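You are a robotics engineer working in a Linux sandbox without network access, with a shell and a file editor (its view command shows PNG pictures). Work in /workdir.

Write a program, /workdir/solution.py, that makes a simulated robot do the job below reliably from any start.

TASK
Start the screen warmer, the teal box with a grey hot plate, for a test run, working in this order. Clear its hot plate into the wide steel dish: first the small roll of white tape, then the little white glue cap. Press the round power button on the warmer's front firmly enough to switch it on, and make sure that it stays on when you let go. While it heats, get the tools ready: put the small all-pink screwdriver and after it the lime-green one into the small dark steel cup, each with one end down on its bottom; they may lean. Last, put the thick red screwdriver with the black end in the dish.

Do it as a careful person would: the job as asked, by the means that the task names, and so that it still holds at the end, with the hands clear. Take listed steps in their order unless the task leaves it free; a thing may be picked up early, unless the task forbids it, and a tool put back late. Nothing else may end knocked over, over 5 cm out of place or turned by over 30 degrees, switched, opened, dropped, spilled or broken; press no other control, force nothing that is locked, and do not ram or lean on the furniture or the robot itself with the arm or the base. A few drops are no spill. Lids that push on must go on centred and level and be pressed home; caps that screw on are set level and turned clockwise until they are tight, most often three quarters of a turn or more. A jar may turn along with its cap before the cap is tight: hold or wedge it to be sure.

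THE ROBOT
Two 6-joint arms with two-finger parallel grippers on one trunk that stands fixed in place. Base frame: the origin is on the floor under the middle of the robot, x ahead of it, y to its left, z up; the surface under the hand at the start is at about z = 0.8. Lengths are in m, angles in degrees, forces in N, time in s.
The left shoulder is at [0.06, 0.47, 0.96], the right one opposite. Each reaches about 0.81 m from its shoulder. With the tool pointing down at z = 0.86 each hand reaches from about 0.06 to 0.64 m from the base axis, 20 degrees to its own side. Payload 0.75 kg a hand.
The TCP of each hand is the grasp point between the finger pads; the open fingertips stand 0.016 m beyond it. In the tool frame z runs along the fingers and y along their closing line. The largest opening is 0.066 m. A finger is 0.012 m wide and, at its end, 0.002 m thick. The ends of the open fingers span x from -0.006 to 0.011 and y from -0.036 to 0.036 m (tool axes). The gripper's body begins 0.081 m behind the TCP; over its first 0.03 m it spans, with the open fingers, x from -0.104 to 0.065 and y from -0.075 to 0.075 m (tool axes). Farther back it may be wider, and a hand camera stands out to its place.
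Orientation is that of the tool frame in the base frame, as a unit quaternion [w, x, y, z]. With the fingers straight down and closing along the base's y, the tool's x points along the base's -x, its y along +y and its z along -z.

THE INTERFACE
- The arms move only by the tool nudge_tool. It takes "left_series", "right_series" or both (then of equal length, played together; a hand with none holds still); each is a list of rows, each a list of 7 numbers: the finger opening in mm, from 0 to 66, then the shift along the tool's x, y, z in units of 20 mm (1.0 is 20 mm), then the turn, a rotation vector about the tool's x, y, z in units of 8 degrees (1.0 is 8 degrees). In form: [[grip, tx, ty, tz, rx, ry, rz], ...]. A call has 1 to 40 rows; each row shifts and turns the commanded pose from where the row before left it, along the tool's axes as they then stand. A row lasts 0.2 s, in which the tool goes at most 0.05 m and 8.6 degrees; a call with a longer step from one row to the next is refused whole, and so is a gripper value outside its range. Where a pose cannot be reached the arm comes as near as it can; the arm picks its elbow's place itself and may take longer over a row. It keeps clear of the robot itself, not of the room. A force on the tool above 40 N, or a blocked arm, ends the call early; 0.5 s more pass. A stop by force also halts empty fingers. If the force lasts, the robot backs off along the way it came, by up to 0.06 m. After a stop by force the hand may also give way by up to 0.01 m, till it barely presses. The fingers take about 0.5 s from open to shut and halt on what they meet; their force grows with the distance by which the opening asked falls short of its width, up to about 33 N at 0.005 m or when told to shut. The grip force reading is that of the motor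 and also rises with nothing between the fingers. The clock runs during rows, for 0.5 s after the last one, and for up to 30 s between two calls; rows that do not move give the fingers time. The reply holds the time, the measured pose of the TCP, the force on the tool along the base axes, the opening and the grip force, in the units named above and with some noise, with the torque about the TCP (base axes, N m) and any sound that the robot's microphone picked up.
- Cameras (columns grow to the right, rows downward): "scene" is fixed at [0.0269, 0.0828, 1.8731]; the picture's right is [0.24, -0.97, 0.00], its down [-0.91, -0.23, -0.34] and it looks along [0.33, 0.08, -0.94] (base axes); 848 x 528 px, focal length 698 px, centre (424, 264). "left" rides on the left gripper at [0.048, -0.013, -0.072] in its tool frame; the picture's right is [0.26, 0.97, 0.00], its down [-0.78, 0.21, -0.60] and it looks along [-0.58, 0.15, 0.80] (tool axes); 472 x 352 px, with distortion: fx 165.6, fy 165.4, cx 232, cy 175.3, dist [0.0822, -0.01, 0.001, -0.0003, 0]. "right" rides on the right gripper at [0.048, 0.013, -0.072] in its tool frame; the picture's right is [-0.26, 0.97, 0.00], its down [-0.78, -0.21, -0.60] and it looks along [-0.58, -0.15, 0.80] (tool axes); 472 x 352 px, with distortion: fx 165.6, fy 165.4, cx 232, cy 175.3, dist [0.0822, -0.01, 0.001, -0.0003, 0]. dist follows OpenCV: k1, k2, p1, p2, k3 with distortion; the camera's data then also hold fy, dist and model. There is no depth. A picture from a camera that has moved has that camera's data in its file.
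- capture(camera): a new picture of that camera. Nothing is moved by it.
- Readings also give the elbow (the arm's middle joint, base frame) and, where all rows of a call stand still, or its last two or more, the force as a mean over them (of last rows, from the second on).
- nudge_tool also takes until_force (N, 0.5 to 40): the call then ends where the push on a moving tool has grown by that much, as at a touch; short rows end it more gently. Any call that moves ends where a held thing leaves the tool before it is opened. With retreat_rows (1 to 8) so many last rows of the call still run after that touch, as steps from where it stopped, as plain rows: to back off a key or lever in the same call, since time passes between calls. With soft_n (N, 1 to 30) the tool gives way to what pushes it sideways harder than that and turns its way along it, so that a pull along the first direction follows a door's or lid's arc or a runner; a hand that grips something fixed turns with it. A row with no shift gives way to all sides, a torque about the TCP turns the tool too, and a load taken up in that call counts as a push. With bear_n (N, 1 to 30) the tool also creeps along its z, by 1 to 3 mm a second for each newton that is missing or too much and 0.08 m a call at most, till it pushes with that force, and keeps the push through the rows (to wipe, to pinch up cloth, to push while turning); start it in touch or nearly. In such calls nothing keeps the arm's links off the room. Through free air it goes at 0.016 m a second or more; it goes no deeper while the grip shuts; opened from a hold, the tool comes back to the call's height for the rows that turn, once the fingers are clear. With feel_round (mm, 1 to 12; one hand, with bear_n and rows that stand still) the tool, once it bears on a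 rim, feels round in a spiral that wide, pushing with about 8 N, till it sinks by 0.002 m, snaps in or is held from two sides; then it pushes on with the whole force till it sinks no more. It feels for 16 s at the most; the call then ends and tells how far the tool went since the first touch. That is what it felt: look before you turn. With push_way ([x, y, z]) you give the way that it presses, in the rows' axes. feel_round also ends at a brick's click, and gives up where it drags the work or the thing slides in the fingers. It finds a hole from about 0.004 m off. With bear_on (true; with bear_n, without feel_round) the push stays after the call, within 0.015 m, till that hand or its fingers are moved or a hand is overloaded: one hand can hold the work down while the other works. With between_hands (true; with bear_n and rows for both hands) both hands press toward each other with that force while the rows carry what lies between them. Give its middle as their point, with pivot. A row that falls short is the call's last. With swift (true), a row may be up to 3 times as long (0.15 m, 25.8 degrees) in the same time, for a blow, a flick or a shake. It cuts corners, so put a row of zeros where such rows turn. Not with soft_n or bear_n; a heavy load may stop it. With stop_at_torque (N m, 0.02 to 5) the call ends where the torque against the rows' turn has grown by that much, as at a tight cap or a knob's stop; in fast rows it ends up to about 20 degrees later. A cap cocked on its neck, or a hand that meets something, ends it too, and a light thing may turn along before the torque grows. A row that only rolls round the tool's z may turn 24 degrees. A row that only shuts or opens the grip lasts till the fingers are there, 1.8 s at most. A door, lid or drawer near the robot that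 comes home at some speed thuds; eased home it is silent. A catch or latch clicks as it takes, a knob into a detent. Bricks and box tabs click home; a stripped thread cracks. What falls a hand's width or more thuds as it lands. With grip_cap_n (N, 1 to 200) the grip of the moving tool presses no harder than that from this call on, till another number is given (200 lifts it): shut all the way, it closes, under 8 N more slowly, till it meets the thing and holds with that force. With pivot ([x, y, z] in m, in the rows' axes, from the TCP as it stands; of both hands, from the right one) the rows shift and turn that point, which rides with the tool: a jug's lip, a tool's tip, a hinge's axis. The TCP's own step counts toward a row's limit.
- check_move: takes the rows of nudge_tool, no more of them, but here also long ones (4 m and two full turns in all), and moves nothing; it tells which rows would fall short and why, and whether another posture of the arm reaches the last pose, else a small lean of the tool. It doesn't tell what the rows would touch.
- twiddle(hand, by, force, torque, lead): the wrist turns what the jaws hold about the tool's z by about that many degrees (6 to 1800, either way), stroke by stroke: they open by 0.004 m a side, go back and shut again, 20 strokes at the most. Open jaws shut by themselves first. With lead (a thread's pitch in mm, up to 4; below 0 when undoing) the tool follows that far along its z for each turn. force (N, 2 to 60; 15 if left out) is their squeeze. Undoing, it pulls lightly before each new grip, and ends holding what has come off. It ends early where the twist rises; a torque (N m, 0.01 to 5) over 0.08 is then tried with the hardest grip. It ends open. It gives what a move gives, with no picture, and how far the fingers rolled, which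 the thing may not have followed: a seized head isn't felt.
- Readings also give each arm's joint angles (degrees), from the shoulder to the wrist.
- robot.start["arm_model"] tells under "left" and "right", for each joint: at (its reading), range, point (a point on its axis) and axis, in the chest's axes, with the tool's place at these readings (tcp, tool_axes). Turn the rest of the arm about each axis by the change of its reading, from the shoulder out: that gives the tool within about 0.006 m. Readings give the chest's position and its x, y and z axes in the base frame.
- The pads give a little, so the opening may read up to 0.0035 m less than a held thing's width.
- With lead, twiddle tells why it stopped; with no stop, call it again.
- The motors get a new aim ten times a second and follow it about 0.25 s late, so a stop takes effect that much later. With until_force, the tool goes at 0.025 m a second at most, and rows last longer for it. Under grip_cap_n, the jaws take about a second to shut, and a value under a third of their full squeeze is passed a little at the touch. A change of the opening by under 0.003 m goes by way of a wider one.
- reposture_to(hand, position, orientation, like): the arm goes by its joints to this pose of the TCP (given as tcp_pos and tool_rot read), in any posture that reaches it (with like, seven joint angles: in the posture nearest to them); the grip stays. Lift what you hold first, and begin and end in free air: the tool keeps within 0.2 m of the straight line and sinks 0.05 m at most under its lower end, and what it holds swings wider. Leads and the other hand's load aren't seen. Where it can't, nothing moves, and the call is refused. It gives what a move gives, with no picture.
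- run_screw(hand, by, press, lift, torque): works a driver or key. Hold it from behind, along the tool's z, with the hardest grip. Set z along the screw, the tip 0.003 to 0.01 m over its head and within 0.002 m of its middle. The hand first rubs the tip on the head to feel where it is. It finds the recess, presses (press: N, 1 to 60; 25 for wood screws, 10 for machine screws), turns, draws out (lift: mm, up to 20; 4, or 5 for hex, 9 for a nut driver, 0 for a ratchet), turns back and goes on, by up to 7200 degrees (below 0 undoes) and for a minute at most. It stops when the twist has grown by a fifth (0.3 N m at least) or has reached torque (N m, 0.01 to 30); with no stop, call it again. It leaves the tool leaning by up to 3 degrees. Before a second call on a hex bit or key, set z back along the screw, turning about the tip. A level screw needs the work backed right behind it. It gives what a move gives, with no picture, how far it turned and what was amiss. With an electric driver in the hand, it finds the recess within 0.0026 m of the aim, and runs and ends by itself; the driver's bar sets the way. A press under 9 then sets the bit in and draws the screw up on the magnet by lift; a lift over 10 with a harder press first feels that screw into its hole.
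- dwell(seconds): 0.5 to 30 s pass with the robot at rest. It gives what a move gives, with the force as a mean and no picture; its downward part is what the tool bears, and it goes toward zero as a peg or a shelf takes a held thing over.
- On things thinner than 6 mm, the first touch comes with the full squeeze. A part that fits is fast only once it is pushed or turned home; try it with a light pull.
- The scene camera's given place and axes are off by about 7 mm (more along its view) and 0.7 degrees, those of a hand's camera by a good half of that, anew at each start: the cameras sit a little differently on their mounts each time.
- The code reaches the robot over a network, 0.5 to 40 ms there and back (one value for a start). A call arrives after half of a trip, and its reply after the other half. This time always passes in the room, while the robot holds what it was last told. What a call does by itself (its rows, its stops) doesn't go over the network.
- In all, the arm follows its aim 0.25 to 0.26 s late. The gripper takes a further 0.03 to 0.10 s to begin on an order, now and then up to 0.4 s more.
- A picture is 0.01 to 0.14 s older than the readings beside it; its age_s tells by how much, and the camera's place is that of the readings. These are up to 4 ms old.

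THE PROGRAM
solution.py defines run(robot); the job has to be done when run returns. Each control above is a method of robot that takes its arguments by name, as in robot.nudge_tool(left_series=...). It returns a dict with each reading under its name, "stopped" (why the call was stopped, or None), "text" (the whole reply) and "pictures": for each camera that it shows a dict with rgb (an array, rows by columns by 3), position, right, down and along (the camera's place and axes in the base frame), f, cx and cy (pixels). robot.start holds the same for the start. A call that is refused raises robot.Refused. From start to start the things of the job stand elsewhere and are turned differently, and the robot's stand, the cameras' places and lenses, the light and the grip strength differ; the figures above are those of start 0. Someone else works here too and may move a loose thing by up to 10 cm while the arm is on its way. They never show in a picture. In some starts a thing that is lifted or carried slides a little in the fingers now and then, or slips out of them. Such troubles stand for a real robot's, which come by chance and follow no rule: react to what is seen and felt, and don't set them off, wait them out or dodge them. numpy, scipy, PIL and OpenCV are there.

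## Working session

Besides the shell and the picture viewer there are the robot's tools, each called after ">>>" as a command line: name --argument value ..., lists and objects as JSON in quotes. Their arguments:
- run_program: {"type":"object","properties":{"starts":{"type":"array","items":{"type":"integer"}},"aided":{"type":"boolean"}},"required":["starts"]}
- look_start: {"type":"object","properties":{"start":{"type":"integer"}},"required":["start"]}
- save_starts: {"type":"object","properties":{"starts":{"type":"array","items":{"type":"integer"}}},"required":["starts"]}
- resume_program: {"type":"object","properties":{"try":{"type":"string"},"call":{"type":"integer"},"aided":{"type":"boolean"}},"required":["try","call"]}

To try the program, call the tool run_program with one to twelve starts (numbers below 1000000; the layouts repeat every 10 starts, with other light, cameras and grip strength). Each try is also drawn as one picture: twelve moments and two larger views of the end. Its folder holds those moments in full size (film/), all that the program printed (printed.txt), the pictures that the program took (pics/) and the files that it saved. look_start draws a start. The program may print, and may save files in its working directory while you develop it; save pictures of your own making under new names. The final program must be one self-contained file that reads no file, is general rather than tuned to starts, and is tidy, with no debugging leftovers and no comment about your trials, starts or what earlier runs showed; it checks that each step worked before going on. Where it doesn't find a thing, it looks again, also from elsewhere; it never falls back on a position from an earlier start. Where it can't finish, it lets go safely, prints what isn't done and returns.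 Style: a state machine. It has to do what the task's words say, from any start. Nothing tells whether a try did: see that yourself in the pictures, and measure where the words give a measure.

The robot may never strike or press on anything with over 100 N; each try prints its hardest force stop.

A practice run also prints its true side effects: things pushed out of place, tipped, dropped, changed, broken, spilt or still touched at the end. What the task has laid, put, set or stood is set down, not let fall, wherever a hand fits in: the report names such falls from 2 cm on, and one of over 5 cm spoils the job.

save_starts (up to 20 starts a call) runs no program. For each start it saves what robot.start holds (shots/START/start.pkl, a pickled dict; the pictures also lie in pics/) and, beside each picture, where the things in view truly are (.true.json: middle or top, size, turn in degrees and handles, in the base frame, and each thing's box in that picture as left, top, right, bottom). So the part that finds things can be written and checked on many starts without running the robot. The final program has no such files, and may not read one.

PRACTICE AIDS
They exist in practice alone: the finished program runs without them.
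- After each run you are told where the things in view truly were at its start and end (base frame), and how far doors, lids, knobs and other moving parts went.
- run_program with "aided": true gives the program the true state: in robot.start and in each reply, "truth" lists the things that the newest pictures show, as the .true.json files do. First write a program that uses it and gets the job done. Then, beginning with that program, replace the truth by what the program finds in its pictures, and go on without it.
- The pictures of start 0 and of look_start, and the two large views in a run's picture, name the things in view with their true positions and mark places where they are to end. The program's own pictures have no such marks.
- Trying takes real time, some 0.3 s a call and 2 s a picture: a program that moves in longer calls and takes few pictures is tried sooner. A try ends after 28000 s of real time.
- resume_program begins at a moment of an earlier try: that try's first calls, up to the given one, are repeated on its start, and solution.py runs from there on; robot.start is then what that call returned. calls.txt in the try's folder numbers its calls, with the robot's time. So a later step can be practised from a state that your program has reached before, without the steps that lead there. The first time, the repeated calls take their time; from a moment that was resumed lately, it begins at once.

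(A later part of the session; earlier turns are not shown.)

>>> run_program --starts '[1,2,3]'

```text
start 1: the program ran to its end; ended at 83 s after 80 calls; force stops 0; side effects: none; picture: runs/003_start1/film.png
truly, at the start (base frame, m): tape roll middle [0.425, 0.58, 0.891], turned -90.0 degrees; steel parts dish middle [0.595, -0.019, 0.821], turned -90.0 degrees; glue cap middle [0.355, 0.58, 0.895], turned -90.0 degrees; screen warmer key middle [0.313, 0.57, 0.837], slid to -0.0 (shut 0.0, open 0.002); pink screwdriver middle [0.498, -0.232, 0.806], turned 83.0 degrees; steel rinse cup middle [0.426, 0.064, 0.826], turned 59.0 degrees; green screwdriver middle [0.383, 0.239, 0.807], turned -144.0 degrees; red screwdriver middle [0.499, 0.164, 0.808], turned -104.0 degrees; bottle cap middle [0.36, -0.494, 0.98], turned -152.0 degrees; alcohol bottle middle [0.36, -0.494, 0.893], turned -152.0 degrees; microfibre cloth middle [0.438, -0.424, 0.805], its own corners [[0.376, -0.418, 0.803], [0.391, -0.463, 0.804], [0.496, -0.44, 0.806], [0.473, -0.374, 0.803]], 44% lying open; black wrapper middle [0.437, -0.499, 0.8], its own corners [[0.399, -0.48, 0.8], [0.409, -0.534, 0.8], [0.476, -0.518, 0.8], [0.465, -0.465, 0.801]], 100% lying open; camera module middle [0.475, -0.449, 0.806], turned -115.0 degrees; broad tweezer leg middle [0.362, -0.365, 0.81], turned to -0.0 degrees (shut 0.0, open 4.0); old battery middle [0.49, -0.432, 0.802], turned -124.0 degrees; broad tweezers middle [0.36, -0.367, 0.806], turned -125.0 degrees
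truly, at the end (base frame, m): tape roll middle [0.425, 0.58, 0.891], turned -90.0 degrees; steel parts dish middle [0.595, -0.019, 0.821], turned -90.0 degrees; glue cap middle [0.355, 0.58, 0.895], turned -90.0 degrees; screen warmer key middle [0.313, 0.57, 0.837], slid to -0.0 (shut 0.0, open 0.002); pink screwdriver middle [0.498, -0.232, 0.806], turned 83.0 degrees; steel rinse cup middle [0.426, 0.064, 0.826], turned 59.0 degrees; green screwdriver middle [0.383, 0.239, 0.807], turned -144.0 degrees; red screwdriver middle [0.499, 0.164, 0.808], turned -104.0 degrees; sim tray middle [0.471, -0.164, 0.803], turned -100.0 degrees; silicone repair mat middle [0.378, -0.163, 0.802], turned -90.0 degrees; sim card middle [0.471, -0.163, 0.803], turned -101.0 degrees; pink swivel cap middle [0.505, -0.177, 0.808], turned to -0.0 degrees (shut 0.0, open 360.0); camera gasket middle [0.361, -0.295, 0.803], turned -55.0 degrees; speaker mesh middle [0.323, -0.188, 0.803], turned -142.0 degrees; toothbrush middle [0.306, -0.267, 0.809], turned -113.0 degrees; fine tweezer leg middle [0.428, -0.345, 0.804], turned to -0.0 degrees (shut 0.0, open 6.0)
truly, parts that move: screen warmer key slides from 0 (shut) to 2 (open) mm: -0 at the start, -0 to -0 on the way, -0 at the end; broad tweezer leg turns from 0 (shut) to 4 (open) degrees: -0 at the start, -0 to -0 on the way, -0 at the end; fine tweezer leg turns from 0 (shut) to 6 (open) degrees: -0 at the start, -0 to -0 on the way, -0 at the end; green swivel cap turns from 0 (shut) to 360 (open) degrees: 0 at the start, 0 to 0 on the way, 0 at the end; gold swivel cap turns from 0 (shut) to 360 (open) degrees: 0.1 at the start, 0.1 to 0.1 on the way, 0.1 at the end; battery starter key slides from 0 (shut) to 2 (open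) mm: -0 at the start, -0 to -0 on the way, -0 at the end; red swivel cap turns from 0 (shut) to 360 (open) degrees: -0 at the start, -0 to -0 on the way, -0 at the end; pink swivel cap turns from 0 (shut) to 360 (open) degrees: -0 at the start, -0 to -0 on the way, -0 at the end
 [-1.2, 0.9, 4.2] open 0.03 0.0 q [35.6, 40.0, 0.0, 71.5, -0.1, 68.4, 21.5]
c1 47.6 [0.3807, 0.1029, 0.9287] [-0.022, 0.378, 0.925, 0.012] F [-0.2, 0.7, -8.7] open 0.066 0.1 q [48.9, 30.5, 0.0, 71.1, -0.1, 81.3, 4.4]
c2 50.0 [0.3815, 0.0978, 0.9374] [0.361, 0.354, 0.85, -0.148] F [10.6, -12.8, -3.3] open 0.066 0.0 q [51.0, 8.4, 0.0, 116.5, -24.9, 10.3, 28.5]
d1 52.0 [0.5143, 0.0497, 0.9651] [0.29, 0.343, 0.885, -0.117] F [-17.0, 13.1, -3.9] open 0.066 0.0 q [42.7, 31.1, 0.0, 70.5, 0.4, 41.9, 0.1]
d2 53.7 [0.5811, -0.0022, 0.8992] [0.316, 0.337, 0.879, -0.121] F [-23.4, 21.6, -0.8] open 0.066 0.1 q [42.2, 54.0, 0.0, 42.6, -0.3, 43.7, 0.3]
b 56.5 [0.4524, 0.1998, 0.9856] [0.079, 0.259, 0.962, -0.022] F [16.1, -11.6, 0.6] open 0.066 0.0 q [34.8, 17.6, 0.0, 81.1, -0.6, 72.0, 4.8]
w1b 60.5 [0.3136, 0.6024, 1.0837] [0.01, -0.003, 1.0, -0.014] F [-8.7, -6.6, -8.7] open 0.066 0.1 q [-28.9, -13.9, 0.0, 100.5, 1.9, 93.2, -28.4]
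scene 60.5 [0.3136, 0.6024, 1.0837] [0.01, -0.003, 1.0, -0.014] F [-8.7, -6.6, -8.7] open 0.066 0.1 q [-28.9, -13.9, 0.0, 100.5, 1.9, 93.2, -28.4]
p1 62.9 [0.4156, -0.2349, 1.0243] [0.002, 0.003, 1.0, -0.004] F [-11.9, -9.0, -4.9] open 0.066 0.0 q [33.7, 13.3, 0.0, 79.4, -0.5, 87.4, 34.0]
p2 65.3 [0.49, -0.226, 0.9199] [-0.001, -0.385, 0.923, 0.002] F [-13.1, -6.8, -1.0] open 0.066 0.0 q [29.5, 30.3, 0.0, 73.0, 0.2, 76.7, -15.9]
p3 67.5 [0.5023, -0.229, 0.8453] [0.008, -0.662, 0.749, -0.001] F [2.5, 2.5, 5.6] open 0.066 0.1 q [28.6, 36.5, 0.0, 77.3, 0.0, 65.4, -54.4]
p4 69.1 [0.496, -0.2344, 0.8817] [0.112, -0.654, 0.739, 0.119] F [18.2, 7.3, -2.4] open 0.066 0.1 q [21.6, 28.2, 0.0, 86.6, 20.1, 59.2, -70.9]
m 71.5 [0.4188, -0.1036, 0.9828] [0.016, -0.382, 0.924, 0.0] F [-15.5, -16.6, -7.8] open 0.066 0.0 q [45.9, 31.3, 0.0, 59.2, -0.8, 87.8, 1.0]
c1 73.6 [0.3625, 0.0526, 0.9535] [0.225, -0.481, 0.838, 0.126] F [2.0, 1.7, 5.5] open 0.066 0.0 q [60.1, 32.0, 0.0, 68.7, -0.7, 49.4, 0.5]
c2 75.4 [0.3602, 0.0798, 0.9125] [0.391, -0.447, 0.772, 0.226] F [5.9, 14.4, -1.1] open 0.066 0.1 q [61.8, 31.6, 0.0, 89.2, -13.7, 5.8, 14.5]
d1 78.0 [0.5168, -0.0803, 0.9608] [0.247, -0.345, 0.9, 0.104] F [-16.2, -12.4, -3.0] open 0.066 0.2 q [39.8, 30.4, 0.0, 70.4, 2.7, 48.3, -3.4]
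d2 79.8 [0.5799, -0.0309, 0.8979] [0.313, -0.337, 0.88, 0.121] F [-18.0, -15.5, 0.5] open 0.066 0.1 q [39.8, 47.6, 0.0, 55.1, 2.3, 38.2, -3.4]
p1b 82.7 [0.4215, -0.2273, 1.0091] [-0.001, -0.004, 1.0, -0.002] F [13.4, 9.9, 1.9] open 0.066 0.0 q [33.9, 15.4, 0.0, 79.3, 0.0, 85.5, 33.4]

start 2: the program ran to its end; ended at 70 s after 80 calls; force stops 0; side effects: none; picture: runs/003_start2/film.png
truly, at the start (base frame, m): tape roll middle [0.425, 0.58, 0.891], turned -90.0 degrees; steel parts dish middle [0.595, -0.019, 0.821], turned -90.0 degrees; glue cap middle [0.355, 0.58, 0.895], turned -90.0 degrees; screen warmer key middle [0.313, 0.57, 0.837], slid to -0.0 (shut 0.0, open 0.002); pink screwdriver middle [0.498, -0.232, 0.806], turned 83.0 degrees; steel rinse cup middle [0.414, 0.087, 0.826], turned -110.0 degrees; green screwdriver middle [0.383, 0.239, 0.807], turned -144.0 degrees; red screwdriver middle [0.499, 0.164, 0.808], turned -104.0 degrees; screen film middle [0.344, -0.078, 0.811], turned -172.0 degrees; opened phone middle [0.344, -0.075, 0.807], turned 8.0 degrees; green swivel cap middle [0.335, 0.204, 0.81], turned to 0.0 degrees (shut 0.0, open 360.0); speaker mesh middle [0.323, -0.188, 0.803], turned -142.0 degrees; silicone repair mat middle [0.378, -0.163, 0.802], turned -90.0 degrees; phone back cover middle [0.48, -0.077, 0.808], turned 94.0 degrees; red swivel cap middle [0.43, 0.18, 0.809], turned to -0.0 degrees (shut 0.0, open 360.0); sim card middle [0.471, -0.163, 0.803], turned -101.0 degrees
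truly, at the end (base frame, m): tape roll middle [0.425, 0.58, 0.891], turned -90.0 degrees; steel parts dish middle [0.595, -0.019, 0.821], turned -90.0 degrees; glue cap middle [0.355, 0.58, 0.895], turned -90.0 degrees; screen warmer key middle [0.313, 0.57, 0.837], slid to -0.0 (shut 0.0, open 0.002); pink screwdriver middle [0.498, -0.232, 0.806], turned 83.0 degrees; steel rinse cup middle [0.405, 0.081, 0.826], turned -99.0 degrees; green screwdriver middle [0.383, 0.239, 0.807], turned -144.0 degrees; red screwdriver middle [0.499, 0.164, 0.808], turned -104.0 degrees; screen warmer middle [0.39, 0.65, 0.842], turned -90.0 degrees; screen film middle [0.344, -0.078, 0.811], turned -172.0 degrees; opened phone middle [0.344, -0.075, 0.807], turned 8.0 degrees; pry pick middle [0.371, -0.057, 0.802], turned -80.0 degrees; phone back cover middle [0.48, -0.077, 0.808], turned 94.0 degrees; silicone repair mat middle [0.378, -0.163, 0.802], turned -90.0 degrees; speaker mesh middle [0.323, -0.188, 0.803], turned -142.0 degrees; sim tray middle [0.471, -0.164, 0.803], turned -100.0 degrees
truly, parts that move: screen warmer key slides from 0 (shut) to 2 (open) mm: -0 at the start, -0 to -0 on the way, -0 at the end; green swivel cap turns from 0 (shut) to 360 (open) degrees: 0 at the start, 0 to 0 on the way, 0 at the end; red swivel cap turns from 0 (shut) to 360 (open) degrees: -0 at the start, -0 to -0 on the way, -0 at the end; pink swivel cap turns from 0 (shut) to 360 (open) degrees: -0 at the start, -0 to -0 on the way, -0 at the end; gold swivel cap turns from 0 (shut) to 360 (open) degrees: 0.1 at the start, 0.1 to 0.1 on the way, 0.1 at the end; battery starter key slides from 0 (shut) to 2 (open) mm: -0 at the start, -0 to -0 on the way, -0 at the end
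 0.167, 0.8417] [0.001, 0.125, 0.992, -0.003] F [-0.7, 0.1, 3.6] open 0.03 0.1 q [35.6, 40.2, 0.0, 71.1, 0.2, 68.4, 21.1]
c1 48.8 [0.3797, 0.1044, 0.9265] [-0.017, 0.379, 0.925, 0.011] F [2.9, -3.5, -6.0] open 0.066 0.0 q [48.9, 29.8, 0.0, 72.6, -0.2, 80.0, 4.4]
c2 51.2 [0.3815, 0.0997, 0.9381] [0.357, 0.355, 0.852, -0.147] F [11.2, -12.7, -4.0] open 0.066 0.1 q [50.7, 8.2, 0.0, 116.4, -21.9, 11.0, 25.3]
d1 53.2 [0.5147, 0.0473, 0.966] [0.291, 0.341, 0.886, -0.118] F [-17.1, 14.3, -3.0] open 0.066 0.1 q [42.8, 31.5, 0.0, 69.7, 0.3, 42.3, 0.5]
d2 55.0 [0.5802, -0.0003, 0.8998] [0.315, 0.338, 0.878, -0.121] F [-22.7, 19.8, 0.0] open 0.066 0.1 q [42.1, 53.5, 0.0, 43.5, 0.0, 43.6, 0.0]
b 57.8 [0.4517, 0.198, 0.984] [0.076, 0.257, 0.963, -0.021] F [16.6, -12.9, 0.9] open 0.066 0.1 q [35.1, 18.0, 0.0, 80.8, -0.8, 72.2, 5.4]
w1b 61.7 [0.3153, 0.6023, 1.0854] [0.013, 0.0, 1.0, -0.013] F [-8.5, -6.3, -9.2] open 0.066 0.0 q [-28.8, -13.9, 0.0, 100.1, 2.0, 93.2, -28.8]
scene 61.7 [0.3153, 0.6023, 1.0854] [0.013, 0.0, 1.0, -0.013] F [-8.5, -6.3, -9.2] open 0.066 0.0 q [-28.8, -13.9, 0.0, 100.1, 2.0, 93.2, -28.8]
p1 62.6 [0.365, -0.0616, 1.0893] [0.006, 0.002, 1.0, 0.007] F [-0.2, -1.2, 0.1] open 0.066 0.1 q [53.3, 50.5, 0.0, 1.5, 0.0, 126.9, 53.4]
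p2 63.4 [0.365, -0.0616, 1.0893] [0.006, 0.002, 1.0, 0.007] F [0.5, -0.5, -0.5] open 0.066 0.1 q [53.3, 50.5, 0.0, 1.5, 0.0, 126.9, 53.4]
p3 64.2 [0.365, -0.0616, 1.0893] [0.006, 0.002, 1.0, 0.007] F [-0.4, 0.2, 0.0] open 0.066 0.1 q [53.3, 50.5, 0.0, 1.5, 0.0, 126.9, 53.4]
p4 65.0 [0.365, -0.0616, 1.0893] [0.006, 0.002, 1.0, 0.007] F [-0.2, 0.5, 0.3] open 0.066 0.0 q [53.3, 50.5, 0.0, 1.5, 0.0, 126.9, 53.4]
m 65.7 [0.365, -0.0616, 1.0893] [0.006, 0.002, 1.0, 0.007] F [-0.2, 0.6, -0.3] open 0.066 0.0 q [53.3, 50.5, 0.0, 1.5, 0.0, 126.9, 53.4]
c1 66.5 [0.365, -0.0616, 1.0893] [0.006, 0.002, 1.0, 0.007] F [0.6, 0.3, 0.2] open 0.066 0.1 q [53.3, 50.5, 0.0, 1.5, 0.0, 126.9, 53.4]
c2 67.3 [0.365, -0.0616, 1.0893] [0.006, 0.002, 1.0, 0.007] F [-0.2, 0.0, 1.1] open 0.066 0.1 q [53.3, 50.5, 0.0, 1.5, 0.0, 126.9, 53.4]
d1 68.1 [0.3691, -0.0582, 1.0798] [0.005, -0.008, 1.0, 0.002] F [-8.9, -10.8, -13.4] open 0.066 0.2 q [53.2, 50.6, 0.0, 3.8, -0.4, 125.2, 52.1]
d2 68.9 [0.3695, -0.0584, 1.0809] [0.006, -0.008, 1.0, 0.003] F [6.0, 9.5, 3.0] open 0.066 0.1 q [53.2, 50.5, 0.0, 3.6, -0.4, 125.2, 52.1]
p1b 69.7 [0.3704, -0.061, 1.0851] [0.01, -0.007, 1.0, 0.006] F [7.8, 11.6, 8.4] open 0.066 0.0 q [53.0, 50.5, 0.0, 2.6, -0.4, 125.7, 51.8]

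start 3: the program ran to its end; ended at 84 s after 80 calls; force stops 0; side effects: none; picture: runs/003_start3/film.png
truly, at the start (base frame, m): tape roll middle [0.425, 0.58, 0.891], turned -90.0 degrees; steel parts dish middle [0.595, -0.019, 0.821], turned -90.0 degrees; glue cap middle [0.355, 0.58, 0.895], turned -90.0 degrees; screen warmer key middle [0.313, 0.57, 0.837], slid to -0.0 (shut 0.0, open 0.002); pink screwdriver middle [0.498, -0.232, 0.806], turned 83.0 degrees; steel rinse cup middle [0.374, 0.125, 0.826], turned 124.0 degrees; green screwdriver middle [0.383, 0.239, 0.807], turned -144.0 degrees; red screwdriver middle [0.499, 0.164, 0.808], turned -104.0 degrees; bottle cap middle [0.36, -0.494, 0.98], turned -152.0 degrees; alcohol bottle middle [0.36, -0.494, 0.893], turned -152.0 degrees; microfibre cloth middle [0.438, -0.424, 0.805], its own corners [[0.376, -0.418, 0.803], [0.391, -0.463, 0.804], [0.496, -0.44, 0.806], [0.473, -0.374, 0.803]], 44% lying open; black wrapper middle [0.437, -0.499, 0.8], its own corners [[0.399, -0.48, 0.8], [0.409, -0.534, 0.8], [0.476, -0.518, 0.8], [0.465, -0.465, 0.801]], 100% lying open; camera module middle [0.475, -0.449, 0.806], turned -115.0 degrees; broad tweezer leg middle [0.362, -0.365, 0.81], turned to -0.0 degrees (shut 0.0, open 4.0); old battery middle [0.49, -0.432, 0.802], turned -124.0 degrees; broad tweezers middle [0.36, -0.367, 0.806], turned -125.0 degrees
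truly, at the end (base frame, m): tape roll middle [0.425, 0.58, 0.891], turned -90.0 degrees; steel parts dish middle [0.595, -0.019, 0.821], turned -90.0 degrees; glue cap middle [0.355, 0.58, 0.895], turned -90.0 degrees; screen warmer key middle [0.313, 0.57, 0.837], slid to -0.0 (shut 0.0, open 0.002); pink screwdriver middle [0.498, -0.232, 0.806], turned 83.0 degrees; steel rinse cup middle [0.374, 0.125, 0.826], turned 124.0 degrees; green screwdriver middle [0.383, 0.239, 0.807], turned -144.0 degrees; red screwdriver middle [0.499, 0.164, 0.808], turned -104.0 degrees; sim tray middle [0.471, -0.164, 0.803], turned -100.0 degrees; silicone repair mat middle [0.378, -0.163, 0.802], turned -90.0 degrees; sim card middle [0.471, -0.163, 0.803], turned -101.0 degrees; pink swivel cap middle [0.505, -0.177, 0.808], turned to -0.0 degrees (shut 0.0, open 360.0); camera gasket middle [0.361, -0.295, 0.803], turned -55.0 degrees; toothbrush middle [0.306, -0.267, 0.809], turned -113.0 degrees; fine tweezer leg middle [0.428, -0.345, 0.804], turned to -0.0 degrees (shut 0.0, open 6.0); fine tweezers middle [0.429, -0.351, 0.804], turned -19.0 degrees
truly, parts that move: screen warmer key slides from 0 (shut) to 2 (open) mm: -0 at the start, -0 to -0 on the way, -0 at the end; broad tweezer leg turns from 0 (shut) to 4 (open) degrees: -0 at the start, -0 to -0 on the way, -0 at the end; fine tweezer leg turns from 0 (shut) to 6 (open) degrees: -0 at the start, -0 to -0 on the way, -0 at the end; gold swivel cap turns from 0 (shut) to 360 (open) degrees: 0.1 at the start, 0.1 to 0.1 on the way, 0.1 at the end; green swivel cap turns from 0 (shut) to 360 (open) degrees: 0 at the start, 0 to 0 on the way, 0 at the end; red swivel cap turns from 0 (shut) to 360 (open) degrees: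 -0 at the start, -0 to -0 on the way, -0 at the end; pink swivel cap turns from 0 (shut) to 360 (open) degrees: -0 at the start, -0 to -0 on the way, -0 at the end; display flex cable turns from 0 (shut) to 32 (open) degrees: -0 at the start, -0 to -0 on the way, -0 at the end
2] open 0.0301 0.1 q [35.2, 40.1, 0.0, 71.1, 0.2, 68.9, 21.1]
c1 48.3 [0.3791, 0.102, 0.9256] [-0.021, 0.38, 0.925, 0.013] F [-2.1, 1.7, -9.2] open 0.0659 0.0 q [49.1, 30.5, 0.0, 71.6, -0.2, 80.7, 4.5]
c2 50.7 [0.3821, 0.0985, 0.9394] [0.361, 0.355, 0.85, -0.149] F [9.5, -13.4, -1.8] open 0.0659 0.0 q [50.7, 8.1, 0.0, 116.5, -22.8, 10.4, 26.1]
d1 52.7 [0.5142, 0.0533, 0.9625] [0.29, 0.341, 0.886, -0.119] F [-17.5, 14.8, -4.3] open 0.0659 0.0 q [42.4, 30.8, 0.0, 71.5, 0.7, 41.3, -0.1]
d2 54.5 [0.5825, -0.0024, 0.8983] [0.318, 0.337, 0.877, -0.123] F [-24.9, 22.8, -1.5] open 0.0659 0.1 q [42.1, 54.3, 0.0, 42.3, 0.1, 43.5, 0.0]
b 57.2 [0.4527, 0.1959, 0.9921] [0.076, 0.257, 0.963, -0.019] F [16.1, -12.2, 1.7] open 0.0659 0.1 q [35.4, 18.1, 0.0, 79.0, -1.1, 73.9, 5.6]
w1b 61.2 [0.3115, 0.6014, 1.0822] [0.01, -0.001, 1.0, -0.012] F [-9.1, -6.5, -10.6] open 0.0659 0.0 q [-28.7, -14.4, 0.0, 101.2, 1.7, 92.9, -28.6]
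scene 61.2 [0.3115, 0.6014, 1.0822] [0.01, -0.001, 1.0, -0.012] F [-9.1, -6.5, -10.6] open 0.0659 0.0 q [-28.7, -14.4, 0.0, 101.2, 1.7, 92.9, -28.6]
p1 63.6 [0.4147, -0.2338, 1.0261] [0.002, -0.002, 1.0, -0.003] F [-12.2, -8.9, -3.8] open 0.0659 0.0 q [33.8, 13.2, 0.0, 79.2, -0.3, 87.7, 33.5]
p2 66.0 [0.4879, -0.2269, 0.9216] [-0.001, -0.382, 0.924, 0.002] F [-15.5, -8.1, 0.1] open 0.0659 0.0 q [29.5, 29.8, 0.0, 73.6, 0.2, 76.7, -15.4]
p3 68.2 [0.504, -0.2323, 0.8417] [0.008, -0.662, 0.75, 0.0] F [0.5, 1.6, 5.6] open 0.0659 0.1 q [28.1, 36.7, 0.0, 77.6, 0.2, 64.8, -55.0]
p4 69.8 [0.4954, -0.2333, 0.8781] [0.11, -0.653, 0.739, 0.12] F [18.1, 7.2, -3.2] open 0.0659 0.0 q [21.7, 28.6, 0.0, 86.6, 20.2, 59.1, -70.9]
m 72.2 [0.4211, -0.1014, 0.9873] [0.016, -0.381, 0.924, 0.0] F [-15.0, -17.1, -6.7] open 0.0659 0.0 q [45.9, 32.2, 0.0, 56.9, -0.7, 89.3, 1.0]
c1 74.5 [0.3582, 0.0492, 0.9434] [0.221, -0.485, 0.837, 0.125] F [4.8, 7.7, 3.8] open 0.0659 0.0 q [60.2, 31.7, 0.0, 71.1, -0.4, 47.9, 0.3]
c2 76.2 [0.3621, 0.0796, 0.9192] [0.396, -0.443, 0.772, 0.224] F [5.8, 13.5, -2.3] open 0.0659 0.1 q [61.8, 31.0, 0.0, 89.0, -18.6, 6.2, 19.6]
d1 78.8 [0.516, -0.077, 0.9628] [0.247, -0.346, 0.899, 0.106] F [-15.5, -12.6, -3.3] open 0.0659 0.0 q [40.0, 30.5, 0.0, 70.0, 3.0, 48.4, -3.6]
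d2 80.6 [0.5802, -0.0312, 0.8988] [0.315, -0.339, 0.878, 0.12] F [-17.5, -14.2, 2.1] open 0.0659 0.0 q [39.7, 47.5, 0.0, 55.2, 2.3, 38.1, -3.9]
p1b 83.6 [0.426, -0.2241, 1.0056] [-0.005, -0.002, 1.0, -0.003] F [16.5, 11.2, 2.4] open 0.0659 0.1 q [33.9, 16.8, 0.0, 77.9, 0.1, 85.9, 33.6]
```

```bash
cd /workdir; cat > dev/mont.py <<'E'
import cv2,numpy as np,pickle,sys
def mont(ims,cols,scale=1.0,labels=None):
    ims=[cv2.resize(i,None,fx=scale,fy=scale,interpolation=cv2.INTER_CUBIC if scale>1 else cv2.INTER_AREA) for i in ims]
    h=max(i.shape[0] for i in ims); w=max(i.shape[1] for i in ims)
    rows=(len(ims)+cols-1)//cols; M=np.zeros((rows*h,cols*w,3),np.uint8)
    for k,i in enumerate(ims):
        if i.ndim==2: i=np.dstack([i]*3)
        i=np.ascontiguousarray(i)
        if labels: cv2.putText(i,str(labels[k]),(3,14),0,0.5,(255,255,0),1,cv2.LINE_AA)
        M[k//cols*h:k//cols*h+i.shape[0],k%cols*w:k%cols*w+i.shape[1]]=i
    return M
def wr(name,rgb): cv2.imwrite(f'/workdir/view/{name}.png',rgb[...,::-1] if rgb.ndim==3 else rgb)
E
python3 - <<'E'
import sys; sys.path.insert(0,'dev')
from mont import *
d=pickle.load(open('runs/003_start3/log.pkl','rb'))['log']
d=[x for x in d if x['cam']!='scene']
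wr('a',mont([x['pic']['rgb'] for x in d[:12]],4,1.0,[x['tag'] for x in d[:12]]))
e=[x for x in d[12:] if x['tag'] in('g1','g2','g3','r1','r2','r2shut','c1','c2','d1','d2','p2','p3')][:16]
wr('b',mont([x['pic']['rgb'] for x in e],4,1.0,[x['side']+x['tag'] for x in e]))
E
```

```text
(no output)
```

View /workdir/view/a.png

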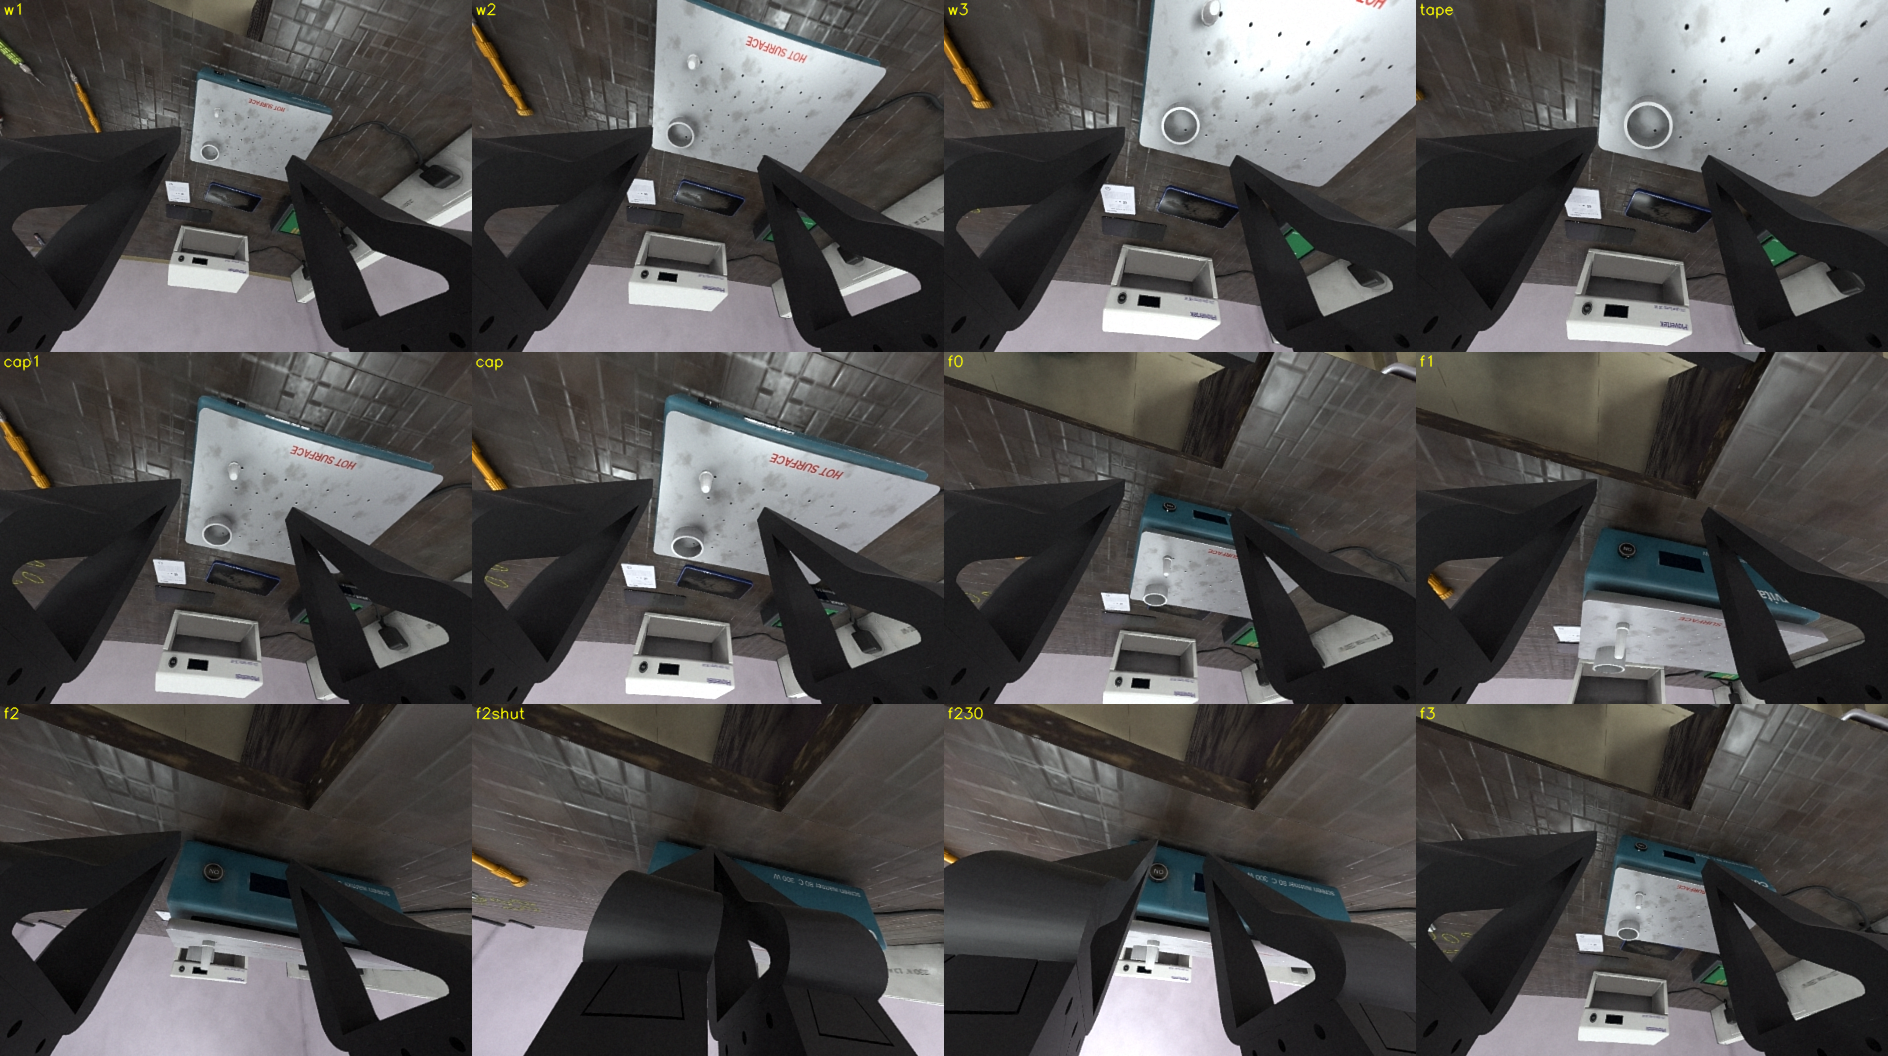

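View /workdir/view/b.png

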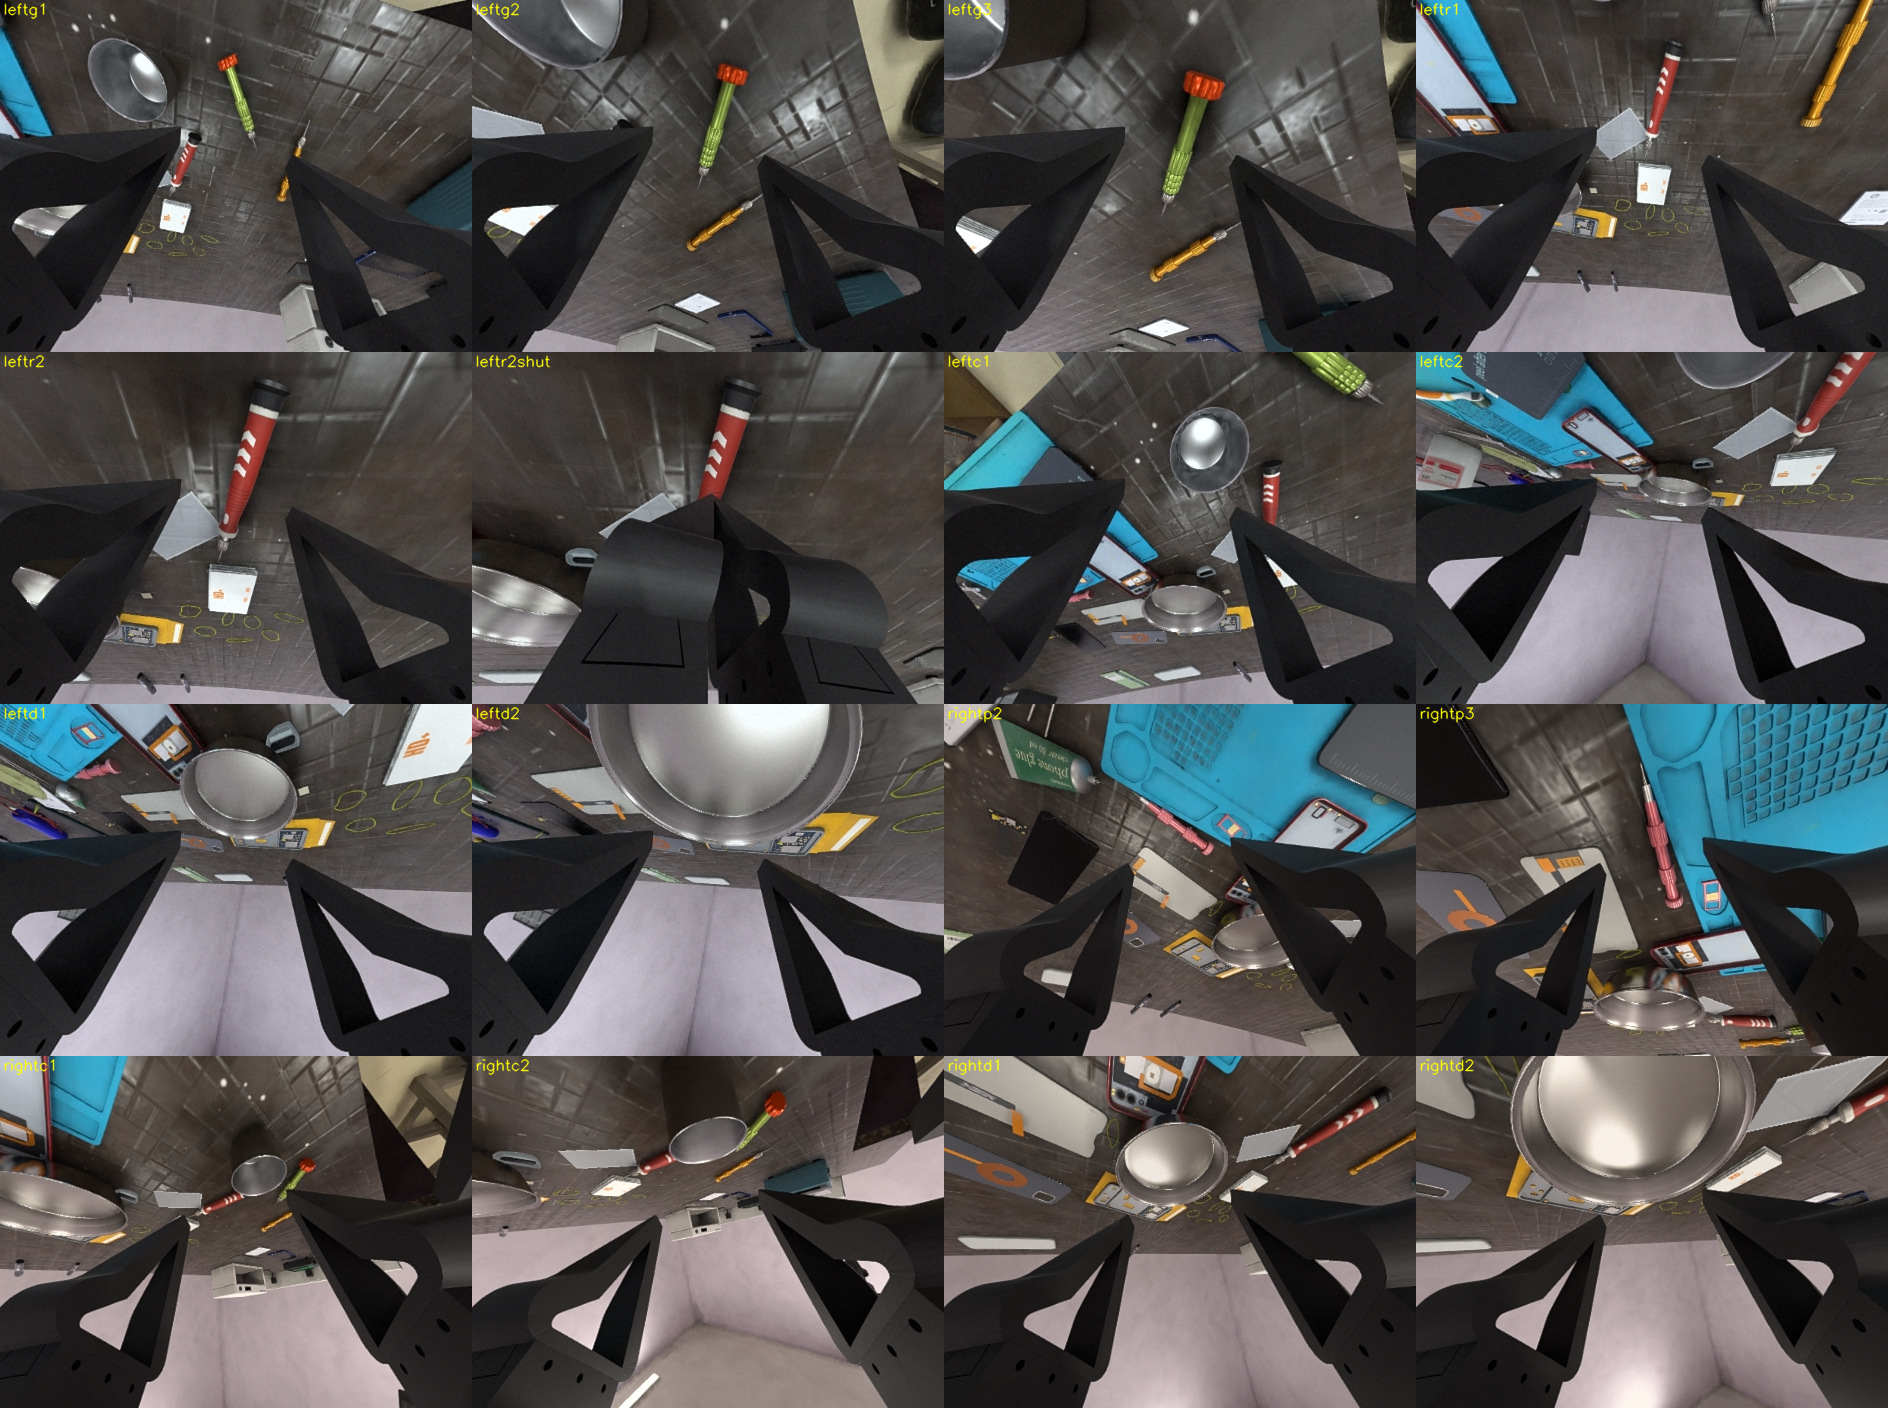

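```bash
cd /workdir
cat > dev/sfm.py <<'E'
import numpy as np,cv2,pickle,glob,sys
from scipy.spatial.transform import Rotation as Rot
from scipy.spatial import cKDTree
def camR(p):
    R=np.array([p['right'],p['down'],p['along']],float).T
    u,_,v=np.linalg.svd(R); return u@v
def projc(p,X):
    z=np.maximum(X[...,2],1e-4); x=X[...,0]/z; y=X[...,1]/z
    if 'dist' in p:
        k1,k2,p1,p2,k3=p['dist']; r2=np.minimum(x*x+y*y,5); g=1+k1*r2+k2*r2*r2
        x,y=x*g+2*p1*x*y+p2*(r2+2*x*x),y*g+p1*(r2+2*y*y)+2*p2*x*y
    return np.stack([p['f']*x+p['cx'],p.get('fy',p['f'])*y+p['cy']],-1)
def proj(p,X,pose=None):
    c,R=pose or (np.array(p['position']),camR(p))
    return projc(p,(X-c)@R)
def rays(p,uv):
    K=np.array([[p['f'],0,p['cx']],[0,p.get('fy',p['f']),p['cy']],[0,0,1]])
    n=cv2.undistortPointsIter(np.asarray(uv,float).reshape(-1,1,2),K,np.array(p.get('dist',np.zeros(5)),float),None,None,(3,30,1e-6)).reshape(-1,2)
    d=np.c_[n,np.ones(len(n))]; return d/np.linalg.norm(d,axis=1,keepdims=True)
def fmask(side):
    m=np.full((352,472),255,np.uint8)
    cv2.fillPoly(m,[np.array([[0,115],[192,112],[190,150],[110,352],[0,352]]),np.array([[275,140],[472,205],[472,352],[305,352]])],0)
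    return m if side=='left' else np.roll(m[:,::-1],-8,1).copy()
def feats(p,side,z,res=0.001):
    c=np.array(p['position']); R=camR(p)
    if side=='scene': x0,x1,y0,y1=0.2,1.0,-0.6,0.95
    else: h=c[2]-z; r=2.2*h; x0,x1,y0,y1=c[0]-r,c[0]+r,c[1]-r,c[1]+r; res=max(0.0005,h/250)
    gx,gy=np.meshgrid(np.arange(x0,x1,res),np.arange(y0,y1,res))
    X=np.dstack([gx,gy,np.full_like(gx,z)]); uv=proj(p,X).astype(np.float32)
    g=cv2.cvtColor(p['rgb'],cv2.COLOR_RGB2GRAY); g=(255*(g/255.)**0.6).astype(np.uint8)
    o=cv2.remap(g,uv[...,0],uv[...,1],cv2.INTER_CUBIC)
    m=cv2.remap(fmask(side) if side!='scene' else np.full(g.shape,255,np.uint8),uv[...,0],uv[...,1],cv2.INTER_NEAREST)
    m[((X-c)@R)[...,2]<0.02]=0; m=cv2.erode(m,np.ones((9,9)))
    kp=cv2.SIFT_create(2500,contrastThreshold=0.02,enable_precise_upscale=True).detect(o,m)
    seen={}
    for k in kp:
        k.angle=0
        if k.size<14: seen[k.pt]=k
    kp,de=cv2.SIFT_create(enable_precise_upscale=True).compute(o,list(seen.values()))
    if de is None: return np.zeros((0,3)),np.zeros((0,2)),np.zeros((0,128),np.float32)
    P=np.array([[x0+k.pt[0]*res,y0+k.pt[1]*res,z] for k in kp]); de=np.sqrt(de/de.sum(1,keepdims=True))
    return P,proj(p,P),de
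E
cat > dev/sfm1.py <<'E'
import sys; sys.path.insert(0,'dev')
from sfm import *
V=[]
for s in range(20):
    st=pickle.load(open(f'shots/{s}/start.pkl','rb')); V.append(dict(tag='scene',run=s,cam='scene',pic=st['pictures']['scene']))
for run in sys.argv[1:]:
    for x in pickle.load(open(f'{run}/log.pkl','rb'))['log']:
        if x['cam']!='scene' and x['r'][x['side']+'_opening']>0.06: x['run']=run; V.append(x)
for v in V:
    p=v['pic']; fs=[feats(p,v['cam'],0.803)]
    if v['cam']=='scene' or p['position'][1]>0.35:
        if p['position'][2]>0.95:
            f=feats(p,v['cam'],0.884); k=(abs(f[0][:,0]-0.39)<0.1)&(abs(f[0][:,1]-0.65)<0.14); fs.append([a[k] for a in f])
    v['P'],v['uv'],v['de']=[np.concatenate([f[i] for f in fs]) for i in range(3)]; v['d']=rays(p,v['uv']) if len(v['uv']) else None
print([len(v['P']) for v in V])
M={}
for i,a in enumerate(V):
    for j,b in enumerate(V[:i]):
        if len(a['P'])<10 or len(b['P'])<10: continue
        if a['cam']!='scene' and b['cam']=='scene' and j%3: continue
        if a['cam']!='scene' and b['cam']!='scene' and np.linalg.norm(a['P'].mean(0)-b['P'].mean(0))>0.4: continue
        S=a['de']@b['de'].T
        D=((a['P'][:,None,0]-b['P'][None,:,0]).astype(np.float32)**2+(a['P'][:,None,1]-b['P'][None,:,1]).astype(np.float32)**2>0.06**2)|(a['P'][:,None,2]!=b['P'][None,:,2])
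        S[D]=0; k=S.argmax(1); ar=np.arange(len(k)); s1=S[ar,k].copy(); back=S.argmax(0); S[ar,k]=0; s2=S.max(1)
        ok=(back[k]==ar)&((1-s1)<0.6*(1-s2))&(s1>0.85); ia=ar[ok]; ib=k[ok]; keep=[]
        for z in (0.803,0.884):
            m=np.where(a['P'][ia,2]==z)[0]
            if len(m)<10: continue
            H,inl=cv2.findHomography(a['P'][ia[m],:2]*1000,b['P'][ib[m],:2]*1000,cv2.RANSAC,2.0)
            if H is not None and inl.sum()>=10: keep+=list(m[inl[:,0]>0])
        if keep: M[i,j]=(ia[keep],ib[keep])
for v in V: del v['de']
pickle.dump((V,M),open('dev/sfm.pkl','wb')); print(len(M))
E
time python3 dev/sfm1.py runs/003_start1 runs/003_start2 runs/003_start3
```

```text
[2002, 1922, 1954, 2029, 1994, 2020, 1987, 2017, 2140, 2145, 2040, 1989, 1967, 2071, 2018, 2169, 2098, 1950, 1984, 2048, 1028, 932, 565, 524, 1148, 1060, 684, 379, 299, 722, 876, 823, 680, 471, 479, 712, 330, 723, 469, 673, 353, 629, 1022, 611, 597, 569, 575, 728, 397, 114, 419, 254, 541, 863, 756, 443, 426, 943, 889, 560, 257, 212, 624, 665, 670, 589, 443, 380, 598, 307, 648, 462, 577, 365, 633, 928, 1095, 1074, 1077, 1071, 1081, 1109, 1055, 1072, 1069, 1060, 1075, 960, 732, 661, 1118, 1191, 815, 425, 281, 825, 846, 888, 777, 569, 522, 769, 415, 951, 596, 881, 547, 810, 1078, 887, 933, 606, 735, 1057, 593, 209, 766, 455, 842]
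1406
real	1m23.903s
user	1m44.111s
sys	0m14.468s
```

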